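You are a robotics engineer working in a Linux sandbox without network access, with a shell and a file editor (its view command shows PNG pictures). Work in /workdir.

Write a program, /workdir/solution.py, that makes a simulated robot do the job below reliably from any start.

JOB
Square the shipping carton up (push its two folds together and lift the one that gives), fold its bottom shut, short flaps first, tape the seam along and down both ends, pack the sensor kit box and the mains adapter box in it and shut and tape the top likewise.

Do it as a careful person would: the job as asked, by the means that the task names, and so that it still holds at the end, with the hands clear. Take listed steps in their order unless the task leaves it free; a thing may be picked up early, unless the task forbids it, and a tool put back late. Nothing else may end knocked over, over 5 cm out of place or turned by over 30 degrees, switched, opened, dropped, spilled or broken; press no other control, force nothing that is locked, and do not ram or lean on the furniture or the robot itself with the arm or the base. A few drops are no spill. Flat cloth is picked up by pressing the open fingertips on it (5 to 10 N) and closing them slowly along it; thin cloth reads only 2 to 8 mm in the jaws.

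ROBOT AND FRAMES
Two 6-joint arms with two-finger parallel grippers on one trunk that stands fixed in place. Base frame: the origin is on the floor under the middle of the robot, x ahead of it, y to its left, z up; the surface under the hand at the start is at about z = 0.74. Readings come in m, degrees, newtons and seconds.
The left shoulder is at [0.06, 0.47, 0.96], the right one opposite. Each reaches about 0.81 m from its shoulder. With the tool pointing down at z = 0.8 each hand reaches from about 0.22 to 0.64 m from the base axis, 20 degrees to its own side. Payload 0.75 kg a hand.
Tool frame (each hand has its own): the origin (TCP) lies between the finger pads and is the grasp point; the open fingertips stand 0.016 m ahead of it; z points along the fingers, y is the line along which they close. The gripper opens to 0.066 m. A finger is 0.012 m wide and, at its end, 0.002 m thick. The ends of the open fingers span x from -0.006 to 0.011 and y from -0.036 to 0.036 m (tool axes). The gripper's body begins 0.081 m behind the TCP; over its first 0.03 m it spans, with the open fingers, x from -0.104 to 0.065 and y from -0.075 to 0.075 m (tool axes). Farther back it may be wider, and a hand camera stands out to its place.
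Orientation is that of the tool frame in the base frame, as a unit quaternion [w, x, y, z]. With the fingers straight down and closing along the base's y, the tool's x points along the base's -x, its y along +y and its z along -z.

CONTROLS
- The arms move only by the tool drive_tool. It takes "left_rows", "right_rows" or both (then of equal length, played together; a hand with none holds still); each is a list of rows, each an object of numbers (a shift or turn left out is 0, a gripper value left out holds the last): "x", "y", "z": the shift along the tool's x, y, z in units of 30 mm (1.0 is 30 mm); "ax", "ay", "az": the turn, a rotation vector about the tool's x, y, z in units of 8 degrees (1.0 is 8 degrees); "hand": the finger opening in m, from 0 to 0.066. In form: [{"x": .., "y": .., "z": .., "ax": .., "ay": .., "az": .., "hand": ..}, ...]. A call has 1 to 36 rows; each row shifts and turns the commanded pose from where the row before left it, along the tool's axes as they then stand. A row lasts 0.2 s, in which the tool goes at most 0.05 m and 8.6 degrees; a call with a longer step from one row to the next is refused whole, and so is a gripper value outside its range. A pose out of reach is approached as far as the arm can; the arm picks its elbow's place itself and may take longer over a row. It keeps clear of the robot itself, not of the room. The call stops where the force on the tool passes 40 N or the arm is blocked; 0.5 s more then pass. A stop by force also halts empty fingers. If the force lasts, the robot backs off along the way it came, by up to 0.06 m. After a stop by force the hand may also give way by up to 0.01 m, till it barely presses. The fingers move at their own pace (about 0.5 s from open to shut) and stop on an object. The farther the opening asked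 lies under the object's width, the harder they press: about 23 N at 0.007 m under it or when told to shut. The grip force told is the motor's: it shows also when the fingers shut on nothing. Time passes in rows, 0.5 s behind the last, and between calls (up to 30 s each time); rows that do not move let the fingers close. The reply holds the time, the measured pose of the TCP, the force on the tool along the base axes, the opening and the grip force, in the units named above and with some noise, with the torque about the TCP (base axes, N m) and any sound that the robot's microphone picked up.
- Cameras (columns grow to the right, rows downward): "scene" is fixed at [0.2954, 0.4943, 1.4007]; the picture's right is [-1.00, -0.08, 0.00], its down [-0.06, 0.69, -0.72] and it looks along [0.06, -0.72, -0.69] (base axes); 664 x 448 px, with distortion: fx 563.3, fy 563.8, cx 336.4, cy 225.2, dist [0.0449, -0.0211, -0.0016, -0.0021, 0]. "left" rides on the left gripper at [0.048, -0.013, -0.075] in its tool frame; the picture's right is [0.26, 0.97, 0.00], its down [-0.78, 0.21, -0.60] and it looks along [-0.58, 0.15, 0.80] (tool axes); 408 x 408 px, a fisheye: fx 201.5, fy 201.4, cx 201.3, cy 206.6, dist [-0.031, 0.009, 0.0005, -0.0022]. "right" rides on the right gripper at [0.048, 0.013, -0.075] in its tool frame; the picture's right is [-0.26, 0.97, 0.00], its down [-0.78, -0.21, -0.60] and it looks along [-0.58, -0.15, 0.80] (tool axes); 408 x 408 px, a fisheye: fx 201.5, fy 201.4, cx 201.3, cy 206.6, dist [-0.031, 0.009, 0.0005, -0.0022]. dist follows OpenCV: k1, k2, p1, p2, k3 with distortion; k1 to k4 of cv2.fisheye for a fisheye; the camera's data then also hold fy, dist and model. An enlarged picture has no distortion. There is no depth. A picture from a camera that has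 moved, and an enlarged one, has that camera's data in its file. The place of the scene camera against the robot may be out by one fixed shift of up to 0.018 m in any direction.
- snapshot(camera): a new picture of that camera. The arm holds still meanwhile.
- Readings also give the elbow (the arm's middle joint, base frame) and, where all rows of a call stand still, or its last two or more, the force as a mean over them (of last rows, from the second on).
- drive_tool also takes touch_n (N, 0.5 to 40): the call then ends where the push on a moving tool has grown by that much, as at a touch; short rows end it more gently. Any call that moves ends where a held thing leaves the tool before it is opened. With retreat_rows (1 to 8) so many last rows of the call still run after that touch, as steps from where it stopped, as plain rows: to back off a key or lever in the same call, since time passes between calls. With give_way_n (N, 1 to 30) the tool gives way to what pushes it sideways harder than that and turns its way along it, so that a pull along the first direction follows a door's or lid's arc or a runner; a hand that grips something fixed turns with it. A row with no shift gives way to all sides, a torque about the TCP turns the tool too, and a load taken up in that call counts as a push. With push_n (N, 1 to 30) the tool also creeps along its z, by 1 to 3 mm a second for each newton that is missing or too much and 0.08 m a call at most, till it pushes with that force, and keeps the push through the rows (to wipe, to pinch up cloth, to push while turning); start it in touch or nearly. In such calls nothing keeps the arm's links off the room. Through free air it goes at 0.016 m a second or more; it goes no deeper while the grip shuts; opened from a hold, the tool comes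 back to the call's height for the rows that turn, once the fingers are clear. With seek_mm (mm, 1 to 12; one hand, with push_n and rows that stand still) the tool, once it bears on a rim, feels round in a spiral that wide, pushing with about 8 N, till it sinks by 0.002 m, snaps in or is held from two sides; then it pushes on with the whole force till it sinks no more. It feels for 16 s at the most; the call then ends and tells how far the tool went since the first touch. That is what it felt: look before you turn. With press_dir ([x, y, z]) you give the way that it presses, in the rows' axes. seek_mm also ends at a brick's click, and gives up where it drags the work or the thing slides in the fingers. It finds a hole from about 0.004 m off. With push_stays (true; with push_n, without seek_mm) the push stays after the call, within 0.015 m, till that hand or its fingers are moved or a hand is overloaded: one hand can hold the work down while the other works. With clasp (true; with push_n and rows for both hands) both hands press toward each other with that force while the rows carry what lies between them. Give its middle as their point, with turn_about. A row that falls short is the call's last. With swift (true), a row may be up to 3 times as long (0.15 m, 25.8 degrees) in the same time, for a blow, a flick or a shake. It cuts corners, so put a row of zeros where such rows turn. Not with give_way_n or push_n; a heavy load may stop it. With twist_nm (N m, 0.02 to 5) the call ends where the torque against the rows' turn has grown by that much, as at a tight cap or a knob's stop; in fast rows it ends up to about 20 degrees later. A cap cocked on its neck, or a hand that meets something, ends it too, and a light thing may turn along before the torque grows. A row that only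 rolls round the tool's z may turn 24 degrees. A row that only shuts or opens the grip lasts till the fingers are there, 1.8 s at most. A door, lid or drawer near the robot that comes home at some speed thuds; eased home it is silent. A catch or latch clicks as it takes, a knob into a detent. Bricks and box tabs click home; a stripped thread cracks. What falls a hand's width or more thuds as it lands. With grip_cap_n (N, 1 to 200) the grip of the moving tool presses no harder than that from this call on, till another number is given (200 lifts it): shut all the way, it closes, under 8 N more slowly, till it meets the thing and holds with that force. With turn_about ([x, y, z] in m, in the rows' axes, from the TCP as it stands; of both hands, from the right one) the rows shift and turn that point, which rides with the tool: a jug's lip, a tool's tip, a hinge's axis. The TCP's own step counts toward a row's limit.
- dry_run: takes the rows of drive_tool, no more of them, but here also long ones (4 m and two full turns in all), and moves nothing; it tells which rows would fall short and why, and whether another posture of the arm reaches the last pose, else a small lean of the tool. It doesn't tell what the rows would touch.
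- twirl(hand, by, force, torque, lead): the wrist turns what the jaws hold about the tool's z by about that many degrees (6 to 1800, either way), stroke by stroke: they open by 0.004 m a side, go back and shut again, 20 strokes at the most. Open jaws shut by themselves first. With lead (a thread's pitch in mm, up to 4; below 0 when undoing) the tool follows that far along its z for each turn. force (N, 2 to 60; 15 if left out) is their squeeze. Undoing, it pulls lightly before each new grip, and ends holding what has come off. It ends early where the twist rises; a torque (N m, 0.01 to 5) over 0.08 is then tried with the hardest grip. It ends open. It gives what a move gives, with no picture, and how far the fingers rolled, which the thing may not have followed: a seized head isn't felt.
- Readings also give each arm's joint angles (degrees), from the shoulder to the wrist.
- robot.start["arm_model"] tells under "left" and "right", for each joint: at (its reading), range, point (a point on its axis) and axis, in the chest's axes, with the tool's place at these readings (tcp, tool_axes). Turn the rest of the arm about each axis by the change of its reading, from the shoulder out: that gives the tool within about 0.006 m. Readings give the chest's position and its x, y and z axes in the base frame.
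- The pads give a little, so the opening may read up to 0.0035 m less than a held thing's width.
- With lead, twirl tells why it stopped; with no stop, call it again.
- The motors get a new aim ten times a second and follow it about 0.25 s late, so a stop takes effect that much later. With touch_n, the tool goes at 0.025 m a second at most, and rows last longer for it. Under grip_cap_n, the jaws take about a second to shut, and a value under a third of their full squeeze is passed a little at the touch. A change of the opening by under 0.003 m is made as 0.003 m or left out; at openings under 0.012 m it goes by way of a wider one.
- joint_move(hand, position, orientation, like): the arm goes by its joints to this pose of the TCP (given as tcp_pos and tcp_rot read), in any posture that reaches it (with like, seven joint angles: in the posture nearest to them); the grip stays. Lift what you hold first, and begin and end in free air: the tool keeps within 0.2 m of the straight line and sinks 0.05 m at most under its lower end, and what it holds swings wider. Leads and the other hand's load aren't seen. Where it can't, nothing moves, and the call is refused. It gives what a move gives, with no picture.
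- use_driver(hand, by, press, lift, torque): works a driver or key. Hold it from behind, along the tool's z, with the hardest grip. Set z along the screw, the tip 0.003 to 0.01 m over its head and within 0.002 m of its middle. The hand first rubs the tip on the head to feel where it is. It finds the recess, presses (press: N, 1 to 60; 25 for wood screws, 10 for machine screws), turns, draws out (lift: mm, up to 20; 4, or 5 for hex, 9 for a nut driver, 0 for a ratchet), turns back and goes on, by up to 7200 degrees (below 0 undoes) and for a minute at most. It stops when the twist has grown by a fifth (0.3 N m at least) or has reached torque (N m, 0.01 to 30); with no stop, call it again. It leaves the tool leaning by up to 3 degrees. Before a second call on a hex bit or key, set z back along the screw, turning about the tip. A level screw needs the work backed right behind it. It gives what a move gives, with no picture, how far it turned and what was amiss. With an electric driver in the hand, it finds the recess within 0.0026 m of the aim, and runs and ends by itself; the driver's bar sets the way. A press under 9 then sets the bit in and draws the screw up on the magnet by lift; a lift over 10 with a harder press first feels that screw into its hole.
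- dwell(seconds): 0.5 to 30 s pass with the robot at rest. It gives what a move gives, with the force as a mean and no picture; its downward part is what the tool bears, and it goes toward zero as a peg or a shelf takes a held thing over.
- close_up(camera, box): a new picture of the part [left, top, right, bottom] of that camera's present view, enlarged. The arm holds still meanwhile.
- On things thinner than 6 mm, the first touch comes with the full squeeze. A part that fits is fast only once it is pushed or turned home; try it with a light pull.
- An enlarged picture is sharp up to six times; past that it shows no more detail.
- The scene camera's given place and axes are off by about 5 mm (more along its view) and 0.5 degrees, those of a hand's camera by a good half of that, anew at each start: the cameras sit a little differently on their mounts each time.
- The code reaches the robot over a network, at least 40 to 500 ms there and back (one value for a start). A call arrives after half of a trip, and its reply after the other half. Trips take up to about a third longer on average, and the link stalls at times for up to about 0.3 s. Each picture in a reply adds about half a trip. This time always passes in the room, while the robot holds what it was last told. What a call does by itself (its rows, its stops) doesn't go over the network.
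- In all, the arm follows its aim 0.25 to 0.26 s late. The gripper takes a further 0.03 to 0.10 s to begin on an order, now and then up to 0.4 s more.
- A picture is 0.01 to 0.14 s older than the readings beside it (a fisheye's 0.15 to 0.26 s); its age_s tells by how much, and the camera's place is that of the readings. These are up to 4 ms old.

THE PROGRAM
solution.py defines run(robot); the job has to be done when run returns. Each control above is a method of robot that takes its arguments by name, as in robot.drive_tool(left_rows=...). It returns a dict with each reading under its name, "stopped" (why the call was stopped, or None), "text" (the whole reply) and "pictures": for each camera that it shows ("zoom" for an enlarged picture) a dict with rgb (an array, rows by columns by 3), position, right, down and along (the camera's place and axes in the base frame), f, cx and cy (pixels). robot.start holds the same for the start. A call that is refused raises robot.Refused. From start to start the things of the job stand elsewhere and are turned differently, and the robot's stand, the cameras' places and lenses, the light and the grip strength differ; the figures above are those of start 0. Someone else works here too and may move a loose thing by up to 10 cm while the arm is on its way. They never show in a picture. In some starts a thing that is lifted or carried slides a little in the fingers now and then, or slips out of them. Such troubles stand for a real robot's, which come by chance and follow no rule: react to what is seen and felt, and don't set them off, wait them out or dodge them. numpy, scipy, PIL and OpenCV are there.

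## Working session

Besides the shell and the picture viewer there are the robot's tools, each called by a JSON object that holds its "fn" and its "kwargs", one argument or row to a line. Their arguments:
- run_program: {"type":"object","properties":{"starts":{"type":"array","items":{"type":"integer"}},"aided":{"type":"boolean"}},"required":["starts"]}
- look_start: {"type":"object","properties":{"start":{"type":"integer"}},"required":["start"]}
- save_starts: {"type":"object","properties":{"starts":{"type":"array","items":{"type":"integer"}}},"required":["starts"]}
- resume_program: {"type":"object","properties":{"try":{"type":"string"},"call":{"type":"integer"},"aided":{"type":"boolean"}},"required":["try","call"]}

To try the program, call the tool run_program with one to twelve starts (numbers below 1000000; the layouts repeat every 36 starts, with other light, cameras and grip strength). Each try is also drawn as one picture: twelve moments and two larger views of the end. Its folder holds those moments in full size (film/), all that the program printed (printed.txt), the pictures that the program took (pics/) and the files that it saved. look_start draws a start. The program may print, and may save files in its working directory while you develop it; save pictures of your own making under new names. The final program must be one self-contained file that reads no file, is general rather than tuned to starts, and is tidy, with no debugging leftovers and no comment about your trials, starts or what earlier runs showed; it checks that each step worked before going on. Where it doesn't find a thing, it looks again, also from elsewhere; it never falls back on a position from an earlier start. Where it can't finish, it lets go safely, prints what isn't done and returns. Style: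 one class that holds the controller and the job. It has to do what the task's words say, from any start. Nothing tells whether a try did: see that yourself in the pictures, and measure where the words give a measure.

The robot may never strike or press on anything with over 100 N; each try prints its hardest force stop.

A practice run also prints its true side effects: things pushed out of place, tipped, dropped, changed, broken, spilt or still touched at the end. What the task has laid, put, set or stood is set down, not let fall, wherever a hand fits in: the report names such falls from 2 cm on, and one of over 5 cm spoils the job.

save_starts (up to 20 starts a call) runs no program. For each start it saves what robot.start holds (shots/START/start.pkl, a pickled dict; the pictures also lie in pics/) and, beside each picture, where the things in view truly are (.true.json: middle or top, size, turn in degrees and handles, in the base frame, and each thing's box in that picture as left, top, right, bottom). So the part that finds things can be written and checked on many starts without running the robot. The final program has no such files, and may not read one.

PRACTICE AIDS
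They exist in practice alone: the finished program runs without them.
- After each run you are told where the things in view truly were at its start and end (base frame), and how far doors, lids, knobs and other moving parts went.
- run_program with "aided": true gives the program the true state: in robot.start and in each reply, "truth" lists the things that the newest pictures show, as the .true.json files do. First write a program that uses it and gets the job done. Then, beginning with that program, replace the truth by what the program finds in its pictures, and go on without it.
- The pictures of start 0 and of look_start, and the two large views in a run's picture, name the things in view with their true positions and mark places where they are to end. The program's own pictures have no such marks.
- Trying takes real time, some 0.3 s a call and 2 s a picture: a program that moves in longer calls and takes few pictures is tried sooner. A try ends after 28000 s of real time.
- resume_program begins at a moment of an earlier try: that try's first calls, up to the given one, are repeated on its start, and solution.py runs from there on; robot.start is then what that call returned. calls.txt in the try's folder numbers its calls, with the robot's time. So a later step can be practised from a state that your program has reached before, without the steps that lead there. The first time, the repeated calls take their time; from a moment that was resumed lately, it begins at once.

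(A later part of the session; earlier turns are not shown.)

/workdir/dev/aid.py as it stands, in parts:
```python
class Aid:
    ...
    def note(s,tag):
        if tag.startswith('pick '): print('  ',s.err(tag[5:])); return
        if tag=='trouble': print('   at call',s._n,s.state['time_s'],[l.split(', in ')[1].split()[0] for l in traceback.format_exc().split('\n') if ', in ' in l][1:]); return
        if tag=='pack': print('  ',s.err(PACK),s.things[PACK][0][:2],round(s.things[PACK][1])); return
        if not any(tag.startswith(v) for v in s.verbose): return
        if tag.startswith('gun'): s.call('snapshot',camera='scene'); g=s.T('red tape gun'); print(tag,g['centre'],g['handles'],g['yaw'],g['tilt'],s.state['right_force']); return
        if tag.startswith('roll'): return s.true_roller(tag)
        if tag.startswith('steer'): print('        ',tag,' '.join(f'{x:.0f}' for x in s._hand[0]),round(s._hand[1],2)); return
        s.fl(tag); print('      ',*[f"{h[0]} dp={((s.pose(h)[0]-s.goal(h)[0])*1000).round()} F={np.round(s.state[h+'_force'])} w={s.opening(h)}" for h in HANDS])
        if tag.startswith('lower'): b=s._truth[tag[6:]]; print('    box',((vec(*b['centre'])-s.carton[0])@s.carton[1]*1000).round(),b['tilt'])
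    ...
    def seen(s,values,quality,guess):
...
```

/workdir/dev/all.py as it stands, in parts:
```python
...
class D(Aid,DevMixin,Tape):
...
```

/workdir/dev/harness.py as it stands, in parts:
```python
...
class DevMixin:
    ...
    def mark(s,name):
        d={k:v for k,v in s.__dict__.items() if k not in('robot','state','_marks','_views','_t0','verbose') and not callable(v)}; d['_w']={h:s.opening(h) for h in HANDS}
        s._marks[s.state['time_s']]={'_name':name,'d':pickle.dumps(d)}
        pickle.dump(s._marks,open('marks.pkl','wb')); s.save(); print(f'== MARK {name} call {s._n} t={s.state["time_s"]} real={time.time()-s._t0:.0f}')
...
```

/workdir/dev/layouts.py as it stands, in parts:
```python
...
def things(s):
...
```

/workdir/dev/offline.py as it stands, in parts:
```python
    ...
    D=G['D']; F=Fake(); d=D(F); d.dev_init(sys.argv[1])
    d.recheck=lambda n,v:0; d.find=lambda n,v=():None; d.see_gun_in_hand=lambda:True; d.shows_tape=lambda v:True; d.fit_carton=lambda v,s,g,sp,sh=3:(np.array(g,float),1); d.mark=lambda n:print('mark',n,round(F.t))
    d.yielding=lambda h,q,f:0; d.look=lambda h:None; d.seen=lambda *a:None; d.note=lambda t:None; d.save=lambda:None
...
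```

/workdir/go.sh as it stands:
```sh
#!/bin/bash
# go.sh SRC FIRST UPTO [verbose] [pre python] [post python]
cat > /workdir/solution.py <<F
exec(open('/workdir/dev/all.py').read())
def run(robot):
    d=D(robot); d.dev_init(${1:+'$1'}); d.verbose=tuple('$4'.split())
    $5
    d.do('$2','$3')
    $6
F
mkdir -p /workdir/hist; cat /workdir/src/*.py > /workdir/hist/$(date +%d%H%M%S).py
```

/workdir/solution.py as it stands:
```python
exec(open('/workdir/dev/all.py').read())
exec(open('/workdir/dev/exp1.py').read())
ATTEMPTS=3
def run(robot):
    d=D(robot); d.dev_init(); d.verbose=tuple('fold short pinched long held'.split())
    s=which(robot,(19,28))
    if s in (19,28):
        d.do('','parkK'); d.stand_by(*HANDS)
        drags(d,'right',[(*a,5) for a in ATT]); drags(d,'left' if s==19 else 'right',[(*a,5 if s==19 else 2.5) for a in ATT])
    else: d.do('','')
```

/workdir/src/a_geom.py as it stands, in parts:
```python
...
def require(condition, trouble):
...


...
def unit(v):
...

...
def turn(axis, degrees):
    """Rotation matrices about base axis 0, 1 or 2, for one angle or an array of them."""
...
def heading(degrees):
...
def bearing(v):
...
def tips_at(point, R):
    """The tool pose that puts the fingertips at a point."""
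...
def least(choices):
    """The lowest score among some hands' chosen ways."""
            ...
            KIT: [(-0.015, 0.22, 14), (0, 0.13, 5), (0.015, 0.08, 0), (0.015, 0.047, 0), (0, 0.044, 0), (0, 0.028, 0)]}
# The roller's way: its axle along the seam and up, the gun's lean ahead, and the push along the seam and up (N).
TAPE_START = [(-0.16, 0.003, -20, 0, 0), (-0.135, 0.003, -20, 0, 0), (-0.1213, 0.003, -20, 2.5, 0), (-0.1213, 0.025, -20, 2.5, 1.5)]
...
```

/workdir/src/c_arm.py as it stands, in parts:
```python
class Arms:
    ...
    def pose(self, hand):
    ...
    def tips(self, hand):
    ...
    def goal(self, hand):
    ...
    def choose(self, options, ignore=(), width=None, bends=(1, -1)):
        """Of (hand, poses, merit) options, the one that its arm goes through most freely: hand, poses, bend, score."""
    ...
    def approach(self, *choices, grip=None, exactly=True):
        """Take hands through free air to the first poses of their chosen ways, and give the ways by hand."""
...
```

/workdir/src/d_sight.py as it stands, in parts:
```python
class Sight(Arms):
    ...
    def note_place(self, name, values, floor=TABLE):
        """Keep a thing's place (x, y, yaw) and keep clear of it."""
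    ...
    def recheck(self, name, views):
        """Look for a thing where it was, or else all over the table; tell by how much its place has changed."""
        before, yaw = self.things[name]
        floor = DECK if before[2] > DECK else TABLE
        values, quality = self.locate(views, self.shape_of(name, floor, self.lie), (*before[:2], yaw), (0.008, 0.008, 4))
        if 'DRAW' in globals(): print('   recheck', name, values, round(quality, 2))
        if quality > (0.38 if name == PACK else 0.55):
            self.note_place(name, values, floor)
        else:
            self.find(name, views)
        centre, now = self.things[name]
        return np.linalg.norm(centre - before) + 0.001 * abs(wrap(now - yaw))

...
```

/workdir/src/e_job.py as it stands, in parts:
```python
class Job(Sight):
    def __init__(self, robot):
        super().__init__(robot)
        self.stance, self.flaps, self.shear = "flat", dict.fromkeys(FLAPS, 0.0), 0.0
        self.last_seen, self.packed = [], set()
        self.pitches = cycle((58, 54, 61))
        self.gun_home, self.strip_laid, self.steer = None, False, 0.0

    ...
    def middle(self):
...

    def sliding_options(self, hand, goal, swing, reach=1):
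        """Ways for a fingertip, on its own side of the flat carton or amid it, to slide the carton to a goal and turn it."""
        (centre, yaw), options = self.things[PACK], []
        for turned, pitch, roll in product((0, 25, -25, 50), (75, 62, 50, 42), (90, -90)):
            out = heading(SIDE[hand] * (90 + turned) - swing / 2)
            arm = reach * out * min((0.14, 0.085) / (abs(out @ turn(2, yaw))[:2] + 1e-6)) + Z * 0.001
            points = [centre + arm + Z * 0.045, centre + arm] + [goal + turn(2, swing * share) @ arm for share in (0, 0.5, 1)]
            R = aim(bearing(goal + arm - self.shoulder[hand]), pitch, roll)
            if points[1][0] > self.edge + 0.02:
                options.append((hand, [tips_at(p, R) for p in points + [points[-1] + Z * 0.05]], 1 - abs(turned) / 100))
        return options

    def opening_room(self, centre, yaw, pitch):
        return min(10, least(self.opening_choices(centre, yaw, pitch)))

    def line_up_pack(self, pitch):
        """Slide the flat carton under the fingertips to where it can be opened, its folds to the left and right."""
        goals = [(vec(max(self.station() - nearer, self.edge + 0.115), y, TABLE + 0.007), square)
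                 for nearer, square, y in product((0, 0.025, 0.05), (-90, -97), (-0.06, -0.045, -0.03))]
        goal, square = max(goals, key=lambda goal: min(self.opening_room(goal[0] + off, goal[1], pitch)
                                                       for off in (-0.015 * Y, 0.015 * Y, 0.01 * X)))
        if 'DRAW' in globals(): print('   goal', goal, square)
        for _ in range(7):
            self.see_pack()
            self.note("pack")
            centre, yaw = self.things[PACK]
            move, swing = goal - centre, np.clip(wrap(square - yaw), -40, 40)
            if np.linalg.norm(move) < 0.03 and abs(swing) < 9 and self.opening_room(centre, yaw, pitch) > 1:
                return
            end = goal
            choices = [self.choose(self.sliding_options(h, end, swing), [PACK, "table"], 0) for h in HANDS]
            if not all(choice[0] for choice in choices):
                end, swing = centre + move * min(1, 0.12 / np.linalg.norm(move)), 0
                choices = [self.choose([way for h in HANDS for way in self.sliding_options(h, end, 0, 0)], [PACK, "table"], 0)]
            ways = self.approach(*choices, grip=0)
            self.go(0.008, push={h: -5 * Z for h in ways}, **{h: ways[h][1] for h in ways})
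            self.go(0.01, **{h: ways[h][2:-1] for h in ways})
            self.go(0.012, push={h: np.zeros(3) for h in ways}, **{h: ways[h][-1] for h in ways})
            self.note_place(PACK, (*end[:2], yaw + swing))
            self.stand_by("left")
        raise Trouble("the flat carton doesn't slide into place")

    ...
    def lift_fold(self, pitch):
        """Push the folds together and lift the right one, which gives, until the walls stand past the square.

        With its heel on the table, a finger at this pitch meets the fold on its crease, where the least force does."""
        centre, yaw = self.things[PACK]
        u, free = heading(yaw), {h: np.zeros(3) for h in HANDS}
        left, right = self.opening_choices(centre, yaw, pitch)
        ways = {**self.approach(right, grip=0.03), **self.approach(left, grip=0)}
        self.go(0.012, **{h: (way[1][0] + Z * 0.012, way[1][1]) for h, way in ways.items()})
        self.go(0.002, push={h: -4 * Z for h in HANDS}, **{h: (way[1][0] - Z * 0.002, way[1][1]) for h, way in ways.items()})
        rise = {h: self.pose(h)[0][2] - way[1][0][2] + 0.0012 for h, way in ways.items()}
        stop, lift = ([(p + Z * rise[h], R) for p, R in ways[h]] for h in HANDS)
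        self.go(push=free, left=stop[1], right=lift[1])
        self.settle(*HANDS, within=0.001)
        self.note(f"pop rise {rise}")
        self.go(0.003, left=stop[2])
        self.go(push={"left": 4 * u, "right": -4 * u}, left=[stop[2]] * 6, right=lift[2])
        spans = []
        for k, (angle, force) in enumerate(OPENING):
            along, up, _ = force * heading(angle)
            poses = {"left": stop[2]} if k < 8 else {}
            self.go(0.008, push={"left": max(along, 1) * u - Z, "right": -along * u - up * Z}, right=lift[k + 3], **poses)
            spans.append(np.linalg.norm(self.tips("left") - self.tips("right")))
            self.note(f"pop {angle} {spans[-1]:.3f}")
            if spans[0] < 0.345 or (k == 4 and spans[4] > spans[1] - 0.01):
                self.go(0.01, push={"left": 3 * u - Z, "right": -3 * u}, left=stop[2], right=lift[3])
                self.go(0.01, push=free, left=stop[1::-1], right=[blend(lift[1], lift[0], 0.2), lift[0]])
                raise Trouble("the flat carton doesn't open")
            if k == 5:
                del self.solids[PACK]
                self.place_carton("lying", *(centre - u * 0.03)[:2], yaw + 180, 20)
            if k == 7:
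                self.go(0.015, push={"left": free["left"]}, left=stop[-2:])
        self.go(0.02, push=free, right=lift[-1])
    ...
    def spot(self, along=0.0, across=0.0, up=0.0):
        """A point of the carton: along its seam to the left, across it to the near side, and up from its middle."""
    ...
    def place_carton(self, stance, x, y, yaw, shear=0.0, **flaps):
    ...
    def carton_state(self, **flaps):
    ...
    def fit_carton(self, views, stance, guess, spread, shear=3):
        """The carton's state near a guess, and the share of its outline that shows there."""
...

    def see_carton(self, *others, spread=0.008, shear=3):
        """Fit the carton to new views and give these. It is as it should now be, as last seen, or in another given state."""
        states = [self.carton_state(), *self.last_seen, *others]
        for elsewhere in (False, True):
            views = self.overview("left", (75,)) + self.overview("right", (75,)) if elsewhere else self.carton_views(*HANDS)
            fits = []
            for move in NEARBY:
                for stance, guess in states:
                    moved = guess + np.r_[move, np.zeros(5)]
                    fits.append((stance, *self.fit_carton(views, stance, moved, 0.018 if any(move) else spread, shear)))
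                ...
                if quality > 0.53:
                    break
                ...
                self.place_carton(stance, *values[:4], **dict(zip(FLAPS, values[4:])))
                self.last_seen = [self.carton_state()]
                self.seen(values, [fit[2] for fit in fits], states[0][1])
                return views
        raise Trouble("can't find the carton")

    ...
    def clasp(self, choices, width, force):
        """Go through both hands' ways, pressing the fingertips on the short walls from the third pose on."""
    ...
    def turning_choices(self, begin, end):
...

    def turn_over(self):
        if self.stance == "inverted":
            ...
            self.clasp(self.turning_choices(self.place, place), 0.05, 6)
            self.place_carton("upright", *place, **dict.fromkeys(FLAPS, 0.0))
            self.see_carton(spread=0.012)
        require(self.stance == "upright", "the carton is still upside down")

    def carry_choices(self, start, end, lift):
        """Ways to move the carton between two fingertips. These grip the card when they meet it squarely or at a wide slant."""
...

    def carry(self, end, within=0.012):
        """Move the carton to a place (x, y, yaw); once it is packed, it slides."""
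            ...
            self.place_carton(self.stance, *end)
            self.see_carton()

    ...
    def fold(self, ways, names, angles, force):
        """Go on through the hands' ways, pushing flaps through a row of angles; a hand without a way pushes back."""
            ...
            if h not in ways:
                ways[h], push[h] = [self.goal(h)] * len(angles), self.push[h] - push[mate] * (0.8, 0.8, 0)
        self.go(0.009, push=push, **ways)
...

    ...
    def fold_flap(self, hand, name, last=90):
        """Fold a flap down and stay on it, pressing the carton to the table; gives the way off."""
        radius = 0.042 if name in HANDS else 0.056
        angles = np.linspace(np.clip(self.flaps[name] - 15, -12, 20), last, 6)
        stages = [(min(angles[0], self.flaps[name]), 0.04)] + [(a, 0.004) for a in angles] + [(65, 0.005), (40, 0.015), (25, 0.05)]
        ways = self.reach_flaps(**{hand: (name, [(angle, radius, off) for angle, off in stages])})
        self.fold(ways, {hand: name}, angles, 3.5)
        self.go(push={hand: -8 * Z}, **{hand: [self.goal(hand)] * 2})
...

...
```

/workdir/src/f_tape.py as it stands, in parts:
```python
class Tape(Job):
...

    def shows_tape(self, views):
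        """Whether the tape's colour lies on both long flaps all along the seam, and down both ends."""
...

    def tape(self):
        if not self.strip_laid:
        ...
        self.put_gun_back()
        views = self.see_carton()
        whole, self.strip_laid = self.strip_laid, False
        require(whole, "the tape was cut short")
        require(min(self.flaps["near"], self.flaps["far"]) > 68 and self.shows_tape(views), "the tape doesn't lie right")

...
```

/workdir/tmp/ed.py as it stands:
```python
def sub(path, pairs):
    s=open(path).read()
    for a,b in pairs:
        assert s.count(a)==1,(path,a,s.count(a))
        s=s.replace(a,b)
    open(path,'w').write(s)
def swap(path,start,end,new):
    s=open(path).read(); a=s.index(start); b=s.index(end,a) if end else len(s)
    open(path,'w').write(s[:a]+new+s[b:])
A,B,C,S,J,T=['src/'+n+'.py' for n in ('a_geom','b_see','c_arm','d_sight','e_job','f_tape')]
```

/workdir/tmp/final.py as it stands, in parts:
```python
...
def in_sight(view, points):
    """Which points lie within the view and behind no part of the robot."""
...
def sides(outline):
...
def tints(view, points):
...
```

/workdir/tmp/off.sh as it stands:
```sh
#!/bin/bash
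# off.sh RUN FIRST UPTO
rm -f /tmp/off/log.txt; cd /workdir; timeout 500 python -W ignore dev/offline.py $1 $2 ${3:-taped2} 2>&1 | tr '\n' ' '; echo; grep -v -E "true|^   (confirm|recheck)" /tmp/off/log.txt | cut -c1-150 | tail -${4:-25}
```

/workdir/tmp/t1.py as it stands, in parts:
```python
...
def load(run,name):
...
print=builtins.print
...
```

```bash
cd /workdir; cp -r src old/src_107; cat > tmp/e.py <<'E'
from ed import *
sub(S,[("if quality > (0.38 if name == PACK else 0.55):","if quality > 0.55:")])
swap(J,"    def sliding_options","    def opening_room",'''    def touch_down(self, ways):
        """Press the fingertips down at their ways' second poses; gives the ways, moved to the height at which they bear."""
        self.go(0.012, **{h: (way[1][0] + Z * 0.012, way[1][1]) for h, way in ways.items()})
        self.go(0.002, push={h: -4 * Z for h in ways}, **{h: (way[1][0] - Z * 0.002, way[1][1]) for h, way in ways.items()})
        return {h: [(p + Z * (self.pose(h)[0][2] - way[1][0][2] + 0.0012), R) for p, R in way] for h, way in ways.items()}

    def sliding_options(self, hand, goal, swing, reaches):
        """Ways for a fingertip amid a wall of the flat carton, on its hand's side, to slide the carton to a goal and turn it."""
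        (centre, yaw), options = self.things[PACK], []
        side = heading(yaw) * SIDE[hand] * np.copysign(1, heading(yaw + swing / 2)[1])
        for reach, pitch, roll in product(reaches, (75, 62, 52), (90, -90)):
            points = [centre + (goal - centre) * share + turn(2, swing * share) @ side * reach + Z * 0.004 for share in np.linspace(0, 1, 4)]
            R = aim(bearing(points[2] - self.shoulder[hand]), pitch, roll)
            if points[0][0] > self.edge + 0.02:
                options.append((hand, [tips_at(p, R) for p in (points[0] + Z * 0.045, *points, points[-1] + Z * 0.05)], 1 - abs(reach - 0.12)))
        return options

''')
swap(J,"            choices = [self.choose(self.sliding_options(h, end, swing)","            self.note_place(PACK, (*end[:2]",'''            choices = [self.choose(self.sliding_options(h, end, swing, (0.12, 0.145, 0.08)), [PACK, "table"], 0) for h in HANDS]
            if not all(choice[0] for choice in choices):
                end, swing = centre + move * min(1, 0.12 / np.linalg.norm(move)), 0
                choices = [self.choose([way for h in HANDS for way in self.sliding_options(h, end, 0, (0, 0.08))], [PACK, "table"], 0)]
            ways = self.touch_down(self.approach(*choices, grip=0))
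            self.go(0.01, push={h: 2 * unit(way[-2][0] - way[1][0] + 1e-6) - 3.5 * Z for h, way in ways.items()},
                    **{h: way[1:-1] for h, way in ways.items()})
            self.note("slid")
            self.go(0.012, push={h: np.zeros(3) for h in ways}, **{h: ways[h][-1] for h in ways})
''')
sub(J,[('''        ways = {**self.approach(right, grip=0.03), **self.approach(left, grip=0)}
        self.go(0.012, **{h: (way[1][0] + Z * 0.012, way[1][1]) for h, way in ways.items()})
        self.go(0.002, push={h: -4 * Z for h in HANDS}, **{h: (way[1][0] - Z * 0.002, way[1][1]) for h, way in ways.items()})
        rise = {h: self.pose(h)[0][2] - way[1][0][2] + 0.0012 for h, way in ways.items()}
        stop, lift = ([(p + Z * rise[h], R) for p, R in ways[h]] for h in HANDS)
''','''        lift, stop = self.touch_down({**self.approach(right, grip=0.03), **self.approach(left, grip=0)}).values()
'''),('''        self.note(f"pop rise {rise}")
''',''),
('''push={"left": max(along, 1) * u - Z, "right": -along * u - up * Z}, right=lift[k + 3], **poses)
            spans.append(np.linalg.norm(self.tips("left") - self.tips("right")))
            self.note(f"pop {angle} {spans[-1]:.3f}")
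            if spans[0] < 0.345 or (k == 4 and spans[4] > spans[1] - 0.01):
''','''push={"left": max(along, 1) * u - min(1 + k, 3) * Z, "right": -along * u - up * Z}, right=lift[k + 3], **poses)
            apart = self.tips("right") - self.tips("left")
            spans.append(np.linalg.norm(apart))
            self.note(f"pop {angle} {spans[-1]:.3f} {np.hypot(apart @ u - 2 * (LONG + SKIN), apart[2]):.3f}")
            slipped = k < 8 and np.hypot(apart @ u - 2 * (LONG + SKIN), apart[2]) < 0.125
            if slipped or (k == 4 and spans[4] > spans[1] - 0.01):
'''),
('''            self.place_carton("upright", *place, **dict.fromkeys(FLAPS, 0.0))
            self.see_carton(spread=0.012)
        require(self.stance == "upright", "the carton is still upside down")
''','''            self.place_carton("inverted", *place)
            self.see_carton(spread=0.012)
        require(self.stance == "upright", "the carton is still upside down")
''')])
E
PYTHONPATH=tmp python tmp/e.py; grep -h "^\[[0-9]*\] pop" runs/10[3-6]*/log.txt runs/09*/log.txt 2>/dev/null | cut -c1-60 | head -40; grep -n -A8 "MARK taped1" runs/107_start{4,10,15}/log.txt | cut -c10-200
```

```text
start4/log.txt:65:== MARK taped1 call 351 t=651.5 real=897
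start4/log.txt-66-[365] inv true 385 -7 89 2 93 93 90 90 | guess 5 7 1 | fit 5 3 -0 -2 -2 -2 -0 -0 [0.72 0.23]
start4/log.txt-67-[380] inv true 373 -5 88 -2 90 90 90 90 | guess 17 5 2 | fit 2 9 0 2 1 1 -0 -0 [0.66 0.67]
start4/log.txt-68-Could not turn it over: the carton is still upside down.
start4/log.txt-69-   at call 380 726.2 ['turn_over', 'require']
start4/log.txt-70-[384] inv true 373 -5 88 -2 90 90 90 90 | guess 2 9 0 | fit 2 8 0 2 1 1 -0 -0 [0.66 0.66]
start4/log.txt-71-[398] inv true 383 -6 87 -2 90 90 90 90 | guess 7 6 3 | fit 4 6 0 2 1 1 -0 -0 [0.67 0.66]
start4/log.txt-72-[414] inv true 373 -5 91 2 90 90 90 90 | guess 17 5 -1 | fit 2 2 -0 -2 1 1 -0 -0 [0.47 0.66]
start4/log.txt-73-Could not turn it over: the carton is still upside down.

start10/log.txt:60:== MARK taped1 call 342 t=707.7 real=898
start10/log.txt-61-[358] inv true 377 -3 91 2 94 95 90 90 | guess 13 3 -1 | fit 6 1 0 -2 19 0 -0 -0 [0.71 0.24]
start10/log.txt-62-[375] inv true 368 -2 90 -2 91 91 90 90 | guess 22 2 0 | fit 6 1 0 2 22 4 -0 -0 [0.64 0.66]
start10/log.txt-63-Could not turn it over: the carton is still upside down.
start10/log.txt-64-   at call 375 800.2 ['turn_over', 'require']
start10/log.txt-65-[379] inv true 368 -2 90 -2 91 91 90 90 | guess 6 1 0 | fit 8 1 1 2 22 4 -0 -0 [0.69 0.69]
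start10/log.txt-66-[394] inv true 371 -2 91 2 91 91 90 90 | guess 19 2 -1 | fit 5 1 0 -2 22 4 -0 -0 [0.51 0.7 ]
start10/log.txt-67-Could not turn it over: the carton is still upside down.
start10/log.txt-68-   at call 394 856.0 ['turn_over', 'require']

start15/log.txt:57:== MARK taped1 call 331 t=622.2 real=803
start15/log.txt-58-[346] inv true 388 2 91 3 96 96 90 90 | guess 3 -2 -1 | fit 1 -6 -0 -3 -2 -4 -0 -0 [0.71 0.2 ]
start15/log.txt-59-[362] inv true 374 3 90 -3 92 92 90 90 | guess 16 -3 0 | fit -0 1 -0 3 1 -0 -0 -0 [0.67 0.7 ]
start15/log.txt-60-Could not turn it over: the carton is still upside down.
start15/log.txt-61-   at call 362 703.1 ['turn_over', 'require']
start15/log.txt-62-[366] inv true 374 3 90 -3 92 92 90 90 | guess -0 1 -0 | fit 1 -2 -0 3 1 -0 -0 -0 [0.7 0.7]
start15/log.txt-63-[380] inv true 384 3 88 -2 92 92 90 90 | guess 6 -3 2 | fit 0 -2 -0 2 2 -0 -0 -0 [0.7 0.7]
start15/log.txt-64-[397] inv true 371 2 92 2 92 92 90 90 | guess 19 -2 -2 | fit 1 -6 -0 -2 2 -0 -0 -0 [0.52 0.73]
start15/log.txt-65-Could not turn it over: the carton is still upside down.
```

```bash
cd /workdir; cat > tmp/t7.py <<'E'
exec(open('tmp/t1.py').read())
import sys
for run in sys.argv[1:]:
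    V=pickle.load(open(f'runs/{run}/views.pkl','rb')); d=D(F)
    for i,v in enumerate(V):
        if 'carton' in v and v['carton'][0]!='lying' and min(v['carton'][2][-2:])>68:
            views=[dict(u,colour=u['colour'].astype('f4')+12) for u in V[i-1:i+1]]
            st=v['carton'][0]
            vals,q=d.fit_carton(views,st,v['carton'][2],0.008); d.place_carton(st,*vals[:3])
            seam=[(a,HIGH_HINGE+SKIN,c) for a in np.linspace(-0.09,0.09,5) for c in (-0.008,0.008)]
            P=lambda L:np.array([[d.spot(a,c,u) for c in (on,-0.05,0.05)] for a,u,on in L])
            am=lambda view,p:tints(view,p)[...,2]@(1,-0.5,-0.5)*in_sight(view,p[:,0])
            print(run,v['n'],st,round(q,2),'seam',np.max([am(u,P(seam)) for u in views],0).round(2))
            for u in views:
                s=SIDE[u['hand']]; loc=(u['position']-d.carton[0])@d.carton[1]
                print('     ',u['hand'],(loc*1000).round(),am(u,P([(s*(LONG+SKIN),up,0) for up in (0.04,0.03,0.02,0.01,0,-0.01,-0.03)])).round(2))
E
python -W ignore tmp/t7.py 107_start4 107_start10 107_start15 107_start27
```

```text
107_start4 351 inverted 0.73 seam [0.5  0.53 0.52 0.53 0.55 0.55 0.56 0.57 0.56 0.58]
      left [263.  73. 238.] [ 0.57  0.55  0.54  0.54  0.52  0.37 -0.  ]
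      right [-209.  169.  245.] [ 0.26  0.27  0.25  0.24  0.1   0.01 -0.01]
107_start4 365 inverted 0.73 seam [0.65 0.67 0.58 0.66 0.57 0.6  0.57 0.6  0.54 0.58]
      left [222. 162. 245.] [0.53 0.46 0.39 0.38 0.36 0.36 0.09]
      right [-212.  161.  248.] [ 0.29  0.26  0.26  0.25  0.16  0.01 -0.01]
107_start4 380 inverted 0.73 seam [ 0.02  0.01 -0.   -0.01  0.02  0.01  0.04  0.05  0.15  0.01]
      left [212. 154. 210.] [-0.01 -0.01  0.01 -0.01  0.   -0.   -0.01]
      right [-225.  151.  211.] [-0.04 -0.   -0.01 -0.01 -0.01  0.    0.  ]
107_start4 384 inverted 0.7 seam [ 0.01  0.02 -0.   -0.01  0.02 -0.01  0.02  0.04  0.    0.02]
      left [221. 166. 245.] [-0.01 -0.   -0.01 -0.01  0.   -0.   -0.  ]
      right [-214.  174.  247.] [-0.02 -0.    0.01  0.01  0.01  0.   -0.  ]
107_start4 398 inverted 0.73 seam [0.02 0.03 0.   0.   0.02 0.01 0.03 0.04 0.02 0.03]
      left [214. 167. 246.] [-0.01 -0.01 -0.   -0.01  0.   -0.   -0.  ]
      right [-219.  160.  248.] [ 0.01 -0.    0.01  0.01  0.01  0.01 -0.  ]
107_start4 414 inverted 0.69 seam [0.48 0.46 0.5  0.51 0.53 0.55 0.55 0.57 0.57 0.57]
      left [225. 148. 211.] [0.51 0.43 0.4  0.4  0.38 0.37 0.05]
      right [-210.  156.  210.] [0.25 0.26 0.28 0.26 0.19 0.03 0.  ]
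107_start4 418 inverted 0.71 seam [0.51 0.51 0.53 0.56 0.56 0.58 0.57 0.59 0.55 0.59]
      left [221. 163. 245.] [0.54 0.47 0.38 0.38 0.36 0.35 0.13]
      right [-215.  167.  246.] [ 0.26  0.25  0.28  0.25  0.15  0.03 -0.01]
107_start4 434 inverted 0.72 seam [ 0.02  0.    0.   -0.01  0.02  0.01  0.02  0.06  0.14  0.02]
      left [211. 153. 210.] [-0.01 -0.01 -0.   -0.    0.   -0.   -0.01]
      right [-223.  152.  211.] [-0.01 -0.    0.   -0.01  0.    0.    0.01]
107_start4 438 inverted 0.71 seam [ 0.    0.03  0.02  0.03  0.02 -0.02  0.05  0.06  0.02  0.04]
      left [222. 167. 245.] [-0.   -0.01 -0.   -0.    0.   -0.   -0.  ]
      right [-210.  175.  247.] [ 0.01 -0.01  0.01 -0.    0.    0.   -0.  ]
107_start10 342 inverted 0.76 seam [0.53 0.59 0.56 0.56 0.59 0.61 0.61 0.62 0.59 0.63]
      left [255.  87. 236.] [0.58 0.55 0.52 0.53 0.54 0.22 0.01]
      right [-210.  165.  241.] [0.29 0.32 0.3  0.31 0.16 0.02 0.01]
107_start10 358 inverted 0.74 seam [0.55 0.62 0.57 0.61 0.58 0.6  0.59 0.62 0.58 0.63]
      left [215. 151. 244.] [0.43 0.45 0.41 0.4  0.36 0.14 0.01]
      right [-208.  163.  243.] [ 0.36  0.32  0.32  0.31  0.18  0.03 -0.03]
107_start10 375 inverted 0.72 seam [ 0.02  0.   -0.02 -0.02  0.01  0.01  0.03  0.03  0.02  0.03]
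      left [210. 149. 208.] [-0.   -0.    0.    0.    0.    0.    0.01]
      right [-214.  160.  206.] [-0.01 -0.02  0.    0.    0.01  0.01 -0.01]
107_start10 379 inverted 0.73 seam [ 0.02  0.04  0.05  0.05  0.04 -0.01  0.02  0.03  0.06  0.04]
      left [213. 172. 242.] [-0.01 -0.02 -0.02 -0.01 -0.01  0.01 -0.01]
      right [-212.  176.  242.] [0.03 0.06 0.03 0.05 0.05 0.02 0.02]
107_start10 394 inverted 0.72 seam [0.52 0.53 0.52 0.53 0.55 0.57 0.59 0.57 0.58 0.59]
      left [216. 147. 208.] [0.5  0.46 0.44 0.42 0.41 0.31 0.  ]
      right [-207.  156.  207.] [ 0.3   0.29  0.28  0.26  0.05  0.   -0.  ]
107_start10 398 inverted 0.71 seam [0.52 0.51 0.56 0.57 0.57 0.59 0.62 0.62 0.6  0.62]
      left [212. 163. 241.] [0.46 0.41 0.36 0.38 0.35 0.18 0.01]
      right [-211.  167.  242.] [ 0.29  0.29  0.3   0.26  0.14 -0.01 -0.02]
107_start10 413 inverted 0.72 seam [ 0.02  0.04 -0.01 -0.    0.01 -0.01  0.02  0.04  0.02  0.01]
      left [209. 149. 207.] [-0.01 -0.02  0.   -0.01  0.01 -0.03 -0.02]
      right [-214.  154.  208.] [-0.02 -0.   -0.   -0.01  0.   -0.01 -0.02]
107_start10 417 inverted 0.73 seam [ 0.01  0.02  0.    0.01  0.02 -0.02  0.03  0.05  0.05  0.08]
      left [212. 174. 241.] [ 0.01  0.   -0.01  0.   -0.01 -0.01 -0.02]
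      right [-210.  177.  242.] [0.08 0.07 0.06 0.08 0.04 0.04 0.03]
107_start15 331 inverted 0.75 seam [0.48 0.57 0.54 0.58 0.55 0.61 0.55 0.56 0.55 0.6 ]
      left [254.  87. 235.] [ 0.51  0.49  0.47  0.48  0.43  0.27 -0.01]
      right [-211.  170.  241.] [0.29 0.25 0.27 0.26 0.15 0.02 0.  ]
107_start15 346 inverted 0.73 seam [0.68 0.7  0.56 0.64 0.57 0.59 0.56 0.57 0.54 0.6 ]
      left [219. 157. 243.] [0.45 0.31 0.3  0.26 0.27 0.2  0.  ]
      right [-208.  164.  242.] [0.27 0.27 0.26 0.23 0.09 0.01 0.01]
107_start15 362 inverted 0.75 seam [ 0.03  0.02 -0.01 -0.    0.03 -0.02  0.02  0.03  0.06  0.07]
      left [205. 148. 205.] [-0.01  0.01  0.01  0.01 -0.    0.   -0.  ]
      right [-223.  151.  208.] [-0.01  0.01  0.01  0.01  0.01  0.02 -0.01]
107_start15 366 inverted 0.75 seam [ 0.02  0.01  0.03  0.04 -0.   -0.02  0.02  0.05  0.03  0.04]
      left [215. 164. 239.] [-0.03 -0.01  0.01  0.   -0.   -0.02 -0.  ]
      right [-213.  174.  242.] [ 0.    0.    0.   -0.   -0.01 -0.   -0.01]
107_start15 380 inverted 0.73 seam [0.01 0.03 0.01 0.02 0.02 0.01 0.03 0.03 0.02 0.05]
      left [212. 164. 241.] [-0.   -0.01  0.01  0.01 -0.01 -0.02 -0.  ]
      right [-218.  159.  243.] [ 0.01  0.01  0.01 -0.01  0.01 -0.   -0.  ]
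107_start15 397 inverted 0.75 seam [0.5  0.49 0.5  0.52 0.54 0.56 0.55 0.58 0.56 0.6 ]
      left [221. 138. 206.] [0.53 0.38 0.34 0.32 0.31 0.28 0.02]
      right [-207.  154.  208.] [ 0.28  0.27  0.28  0.24  0.07 -0.    0.01]
107_start15 401 inverted 0.73 seam [0.5  0.51 0.54 0.56 0.54 0.57 0.56 0.6  0.56 0.59]
      left [215. 159. 240.] [0.46 0.33 0.3  0.27 0.25 0.21 0.01]
      right [-218.  167.  241.] [0.29 0.28 0.25 0.24 0.12 0.01 0.  ]
107_start15 415 inverted 0.72 seam [0.62 0.65 0.54 0.61 0.55 0.59 0.55 0.58 0.56 0.58]
      left [222. 164. 243.] [0.46 0.41 0.34 0.33 0.29 0.32 0.07]
      right [-208.  173.  241.] [0.26 0.25 0.25 0.17 0.05 0.01 0.  ]
107_start15 430 inverted 0.74 seam [ 0.13  0.12 -0.   -0.03  0.02  0.03  0.01  0.01  0.1   0.12]
      left [208. 149. 204.] [-0.01 -0.01 -0.01 -0.   -0.01 -0.02 -0.  ]
      right [-222.  155.  207.] [-0.01 -0.01 -0.02 -0.01 -0.01  0.01 -0.01]
107_start15 434 inverted 0.73 seam [ 0.02  0.03  0.03  0.01 -0.   -0.02  0.02  0.03  0.02  0.04]
      left [211. 163. 239.] [-0.02 -0.01  0.   -0.02 -0.01 -0.01 -0.01]
      right [-217.  171.  242.] [-0.01 -0.   -0.    0.01  0.01 -0.   -0.01]
107_start27 288 inverted 0.78 seam [0.48 0.51 0.51 0.57 0.56 0.59 0.58 0.61 0.58 0.61]
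      left [255.  90. 239.] [-0.02 -0.01 -0.01 -0.01 -0.01 -0.   -0.  ]
      right [-207.  179.  243.] [ 0.02 -0.02 -0.   -0.    0.02  0.    0.02]
107_start27 292 inverted 0.76 seam [0.49 0.52 0.52 0.57 0.55 0.59 0.59 0.6  0.57 0.6 ]
      left [252.  92. 240.] [-0.01 -0.01 -0.01 -0.01 -0.01 -0.   -0.01]
      right [-216.  172.  241.] [ 0.01  0.01  0.    0.   -0.02  0.   -0.  ]
107_start27 386 inverted 0.77 seam [0.47 0.5  0.5  0.55 0.54 0.59 0.58 0.61 0.58 0.59]
      left [255.  87. 238.] [-0.02 -0.01 -0.01 -0.01 -0.01 -0.01 -0.01]
      right [-209.  177.  241.] [ 0.   -0.01 -0.    0.01 -0.01  0.    0.02]
107_start27 390 inverted 0.75 seam [0.48 0.51 0.52 0.56 0.56 0.59 0.59 0.6  0.57 0.61]
      left [252.  87. 240.] [-0.02 -0.   -0.02 -0.01 -0.01 -0.01 -0.01]
      right [-216.  170.  242.] [ 0.01 -0.    0.    0.   -0.   -0.   -0.01]
107_start27 405 inverted 0.74 seam [0.62 0.7  0.62 0.67 0.59 0.63 0.57 0.61 0.59 0.6 ]
      left [253.  85. 239.] [-0.01 -0.01 -0.02 -0.   -0.   -0.02 -0.02]
      right [-214.  167.  243.] [-0.    0.02  0.01  0.01  0.   -0.    0.01]
107_start27 495 inverted 0.76 seam [0.48 0.51 0.51 0.55 0.55 0.58 0.57 0.6  0.58 0.61]
      left [255.  86. 239.] [-0.01 -0.02 -0.01 -0.   -0.01 -0.01 -0.01]
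      right [-214.  174.  243.] [ 0.03 -0.01 -0.01 -0.01 -0.01  0.    0.01]
107_start27 499 inverted 0.76 seam [0.47 0.51 0.51 0.56 0.53 0.58 0.56 0.61 0.58 0.61]
      left [255.  87. 240.] [-0.02 -0.01 -0.02 -0.01 -0.01  0.   -0.  ]
      right [-217.  171.  241.] [ 0.   -0.01 -0.    0.   -0.01 -0.01  0.01]
```

```bash
cd /workdir; cat > tmp/e.py <<'E'
from ed import *
swap(J,"    def turn_over","    def carry_choices",'''    def shows_tape(self, view, spots):
        """Which spots (along, across, up) of the carton show more of the tape's colour than the card on both sides."""
        points = np.array([[self.spot(along, across, up) for across in (on, -0.05, 0.05)] for along, on, up in spots])
        return tints(view, points)[..., 2] @ (1, -0.5, -0.5) * in_sight(view, points[:, 0]) > 0.12

    def is_bottom_up(self):
        """Upside down and shut or upright and open, the carton has the same outline; its tape tells which it is."""
        before = self.carton_state()
        self.place_carton("inverted", *self.place, **dict.fromkeys(FLAPS, 90.0))
        if np.any([self.shows_tape(view, SEAM) for view in self.views], 0).mean() < 0.6:
            self.place_carton("upright", *self.place, **dict(zip(FLAPS, before[1][4:] * (before[0] == "upright"))))
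        self.last_seen = [self.carton_state()]
        return self.stance == "inverted"

    def turn_over(self):
        if self.is_bottom_up():
            places = [self.middle() + (-nearer, left, 0) for nearer, left in ((0, 0), (0, 0.025), (0.02, 0.025), (0.02, 0.05))]
            place = max(places, key=lambda place: min(least(self.turning_choices(place - (0, 0.012, 0), place)), 8))
            self.carry(place, 0.015)
            self.clasp(self.turning_choices(self.place, place), 0.05, 6)
            self.place_carton("upright", *place, **dict.fromkeys(FLAPS, 0.0))
            self.last_seen = []
            self.see_carton(spread=0.012)
        require(not self.is_bottom_up(), "the carton is still upside down")

''')
sub(J,[('''    def see_carton(self, *others, spread=0.008, shear=3):
        """Fit the carton to new views and give these. It is as it should now be, as last seen, or in another given state."""
        states = [self.carton_state(), *self.last_seen, *others]
''','''    def see_carton(self, spread=0.008, shear=3):
        """Fit the carton to new views: as it should now be or as it was last seen, there or nearby."""
        states = [self.carton_state(), *self.last_seen]
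'''),('''                self.last_seen = [self.carton_state()]
                self.seen(values, [fit[2] for fit in fits], states[0][1])
                return views
''','''                self.last_seen, self.views = [self.carton_state()], views
                self.seen(values, [fit[2] for fit in fits], states[0][1])
                return
'''),("self.last_seen, self.packed = [], set()","self.last_seen, self.views, self.packed = [], [], set()"),
('''        radius = 0.042 if name in HANDS else 0.056
        angles = np.linspace(np.clip(self.flaps[name] - 15, -12, 20), last, 6)
        stages = [(min(angles[0], self.flaps[name]), 0.04)] + [(a, 0.004) for a in angles] + [(65, 0.005), (40, 0.015), (25, 0.05)]
''','''        radius, lead = (0.042, 0) if name in HANDS else (0.057, 0.01 * (name == "near"))
        angles = np.linspace(np.clip(self.flaps[name] - 15, -12, 20), last, 6)
        stages = [(min(angles[0], self.flaps[name]), 0.04), (angles[0], 0.004)] + [(a, 0.004 - lead * heading(a)[0]) for a in angles[1:]]
        stages += [(65, 0.005), (40, 0.015), (25, 0.05)]
'''),("self.fold(ways, {hand: name}, angles, 3.5)","self.fold(ways, {hand: name}, angles, 3.5 + 100 * lead)"),
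("push[mate] * (0.8, 0.8, 0)","push[mate] * (1, 1, 0)")])
sub(A,[("# The roller's way:","SEAM = [(along, across, HIGH_HINGE + SKIN) for along in np.linspace(-0.09, 0.09, 5) for across in (-0.008, 0.008)]\n# The roller's way:")])
swap(T,"    def shows_tape","    def tape(self)",'''    def is_taped(self):
        """Whether the tape lies on both long flaps all along the seam, and down both ends."""
        seam = np.any([self.shows_tape(view, SEAM) for view in self.views], 0)
        ends = [self.shows_tape(view, [(SIDE[view["hand"]] * (LONG + SKIN), 0, up) for up in (0.038, 0.026)]) for view in self.views]
        if 'DRAW' in globals(): print('   tape', seam * 1, np.array(ends).ravel() * 1)
        return min(self.flaps["near"], self.flaps["far"]) > 68 and seam.all() and np.all(ends)

''')
sub(T,[("views = self.see_carton()","self.see_carton()"),('''min(self.flaps["near"], self.flaps["far"]) > 68 and self.shows_tape(views)''',"self.is_taped()")])
sub('dev/offline.py',[("d.shows_tape=lambda v:True","d.is_taped=lambda:True; d.is_bottom_up=lambda:d.stance=='inverted'")])
sub('dev/harness.py',[("not in('robot','state',","not in('robot','views','state',")])
sub('dev/aid.py',[("        if tag.startswith('gun'):","        if tag=='slid': print('   slid',*[((s.pose(h)[0]-s.goal(h)[0])*1000).round() for h in HANDS]); return\n        if tag.startswith('gun'):")])
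E
PYTHONPATH=tmp python tmp/e.py; grep -n "see_carton(" src/*.py | grep -v "()"; ./go.sh "" "" "" "pop slid lower" "globals()['ATTEMPTS']=3"; tmp/off.sh 107_start4 parkK; tmp/off.sh 107_start16 parkK popped
```

```text
src/e_job.py:221:            self.see_carton(spread=0.012, shear=12)
src/e_job.py:268:    def see_carton(self, spread=0.008, shear=3):
src/e_job.py:343:            self.see_carton(spread=0.012, shear=8)
src/e_job.py:372:            self.see_carton(spread=0.012)
mark parkA 115 mark parkA 115 mark parkK 115 mark lined 141 mark popped 192 mark stood 232 mark short 259 mark shut1 325 mark carried 349 mark mid 419 mark laid 436 mark taped1 487 mark flipped 555 mark A 625 mark K 667 mark near 734 mark shut2 769 mark carried 797 mark mid 870 mark laid 887 mark taped2 937 
restored 107_start4 parkK 114.6 114.6 0.0
   goal [ 0.39  -0.06   0.747] -90
   let up far 60 -4
   let up near 59 -3
   station [  0.39   -0.155 127.   ] 8
   let up near 60 1
   let up far 61 -4
   station [  0.39   -0.155 127.   ] 8
mark parkA 169 mark parkA 169 mark parkK 169 mark lined 194 mark popped 245 
restored 107_start16 parkK 169.2 169.2 0.0
   goal [ 0.35  -0.045  0.747] -90
```

```bash
cd /workdir; ./go.sh "" "" "" "pop slid lower" "globals()['ATTEMPTS']=3; exec(open('/workdir/dev/exp1.py').read(),globals()); d.verbose+=('roll','steer')*(which(robot,[27])==27)"; cat solution.py
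```

```text
exec(open('/workdir/dev/all.py').read())
def run(robot):
    d=D(robot); d.dev_init(); d.verbose=tuple('pop slid lower'.split())
    globals()['ATTEMPTS']=3; exec(open('/workdir/dev/exp1.py').read(),globals()); d.verbose+=('roll','steer')*(which(robot,[27])==27)
    d.do('','')
    
```

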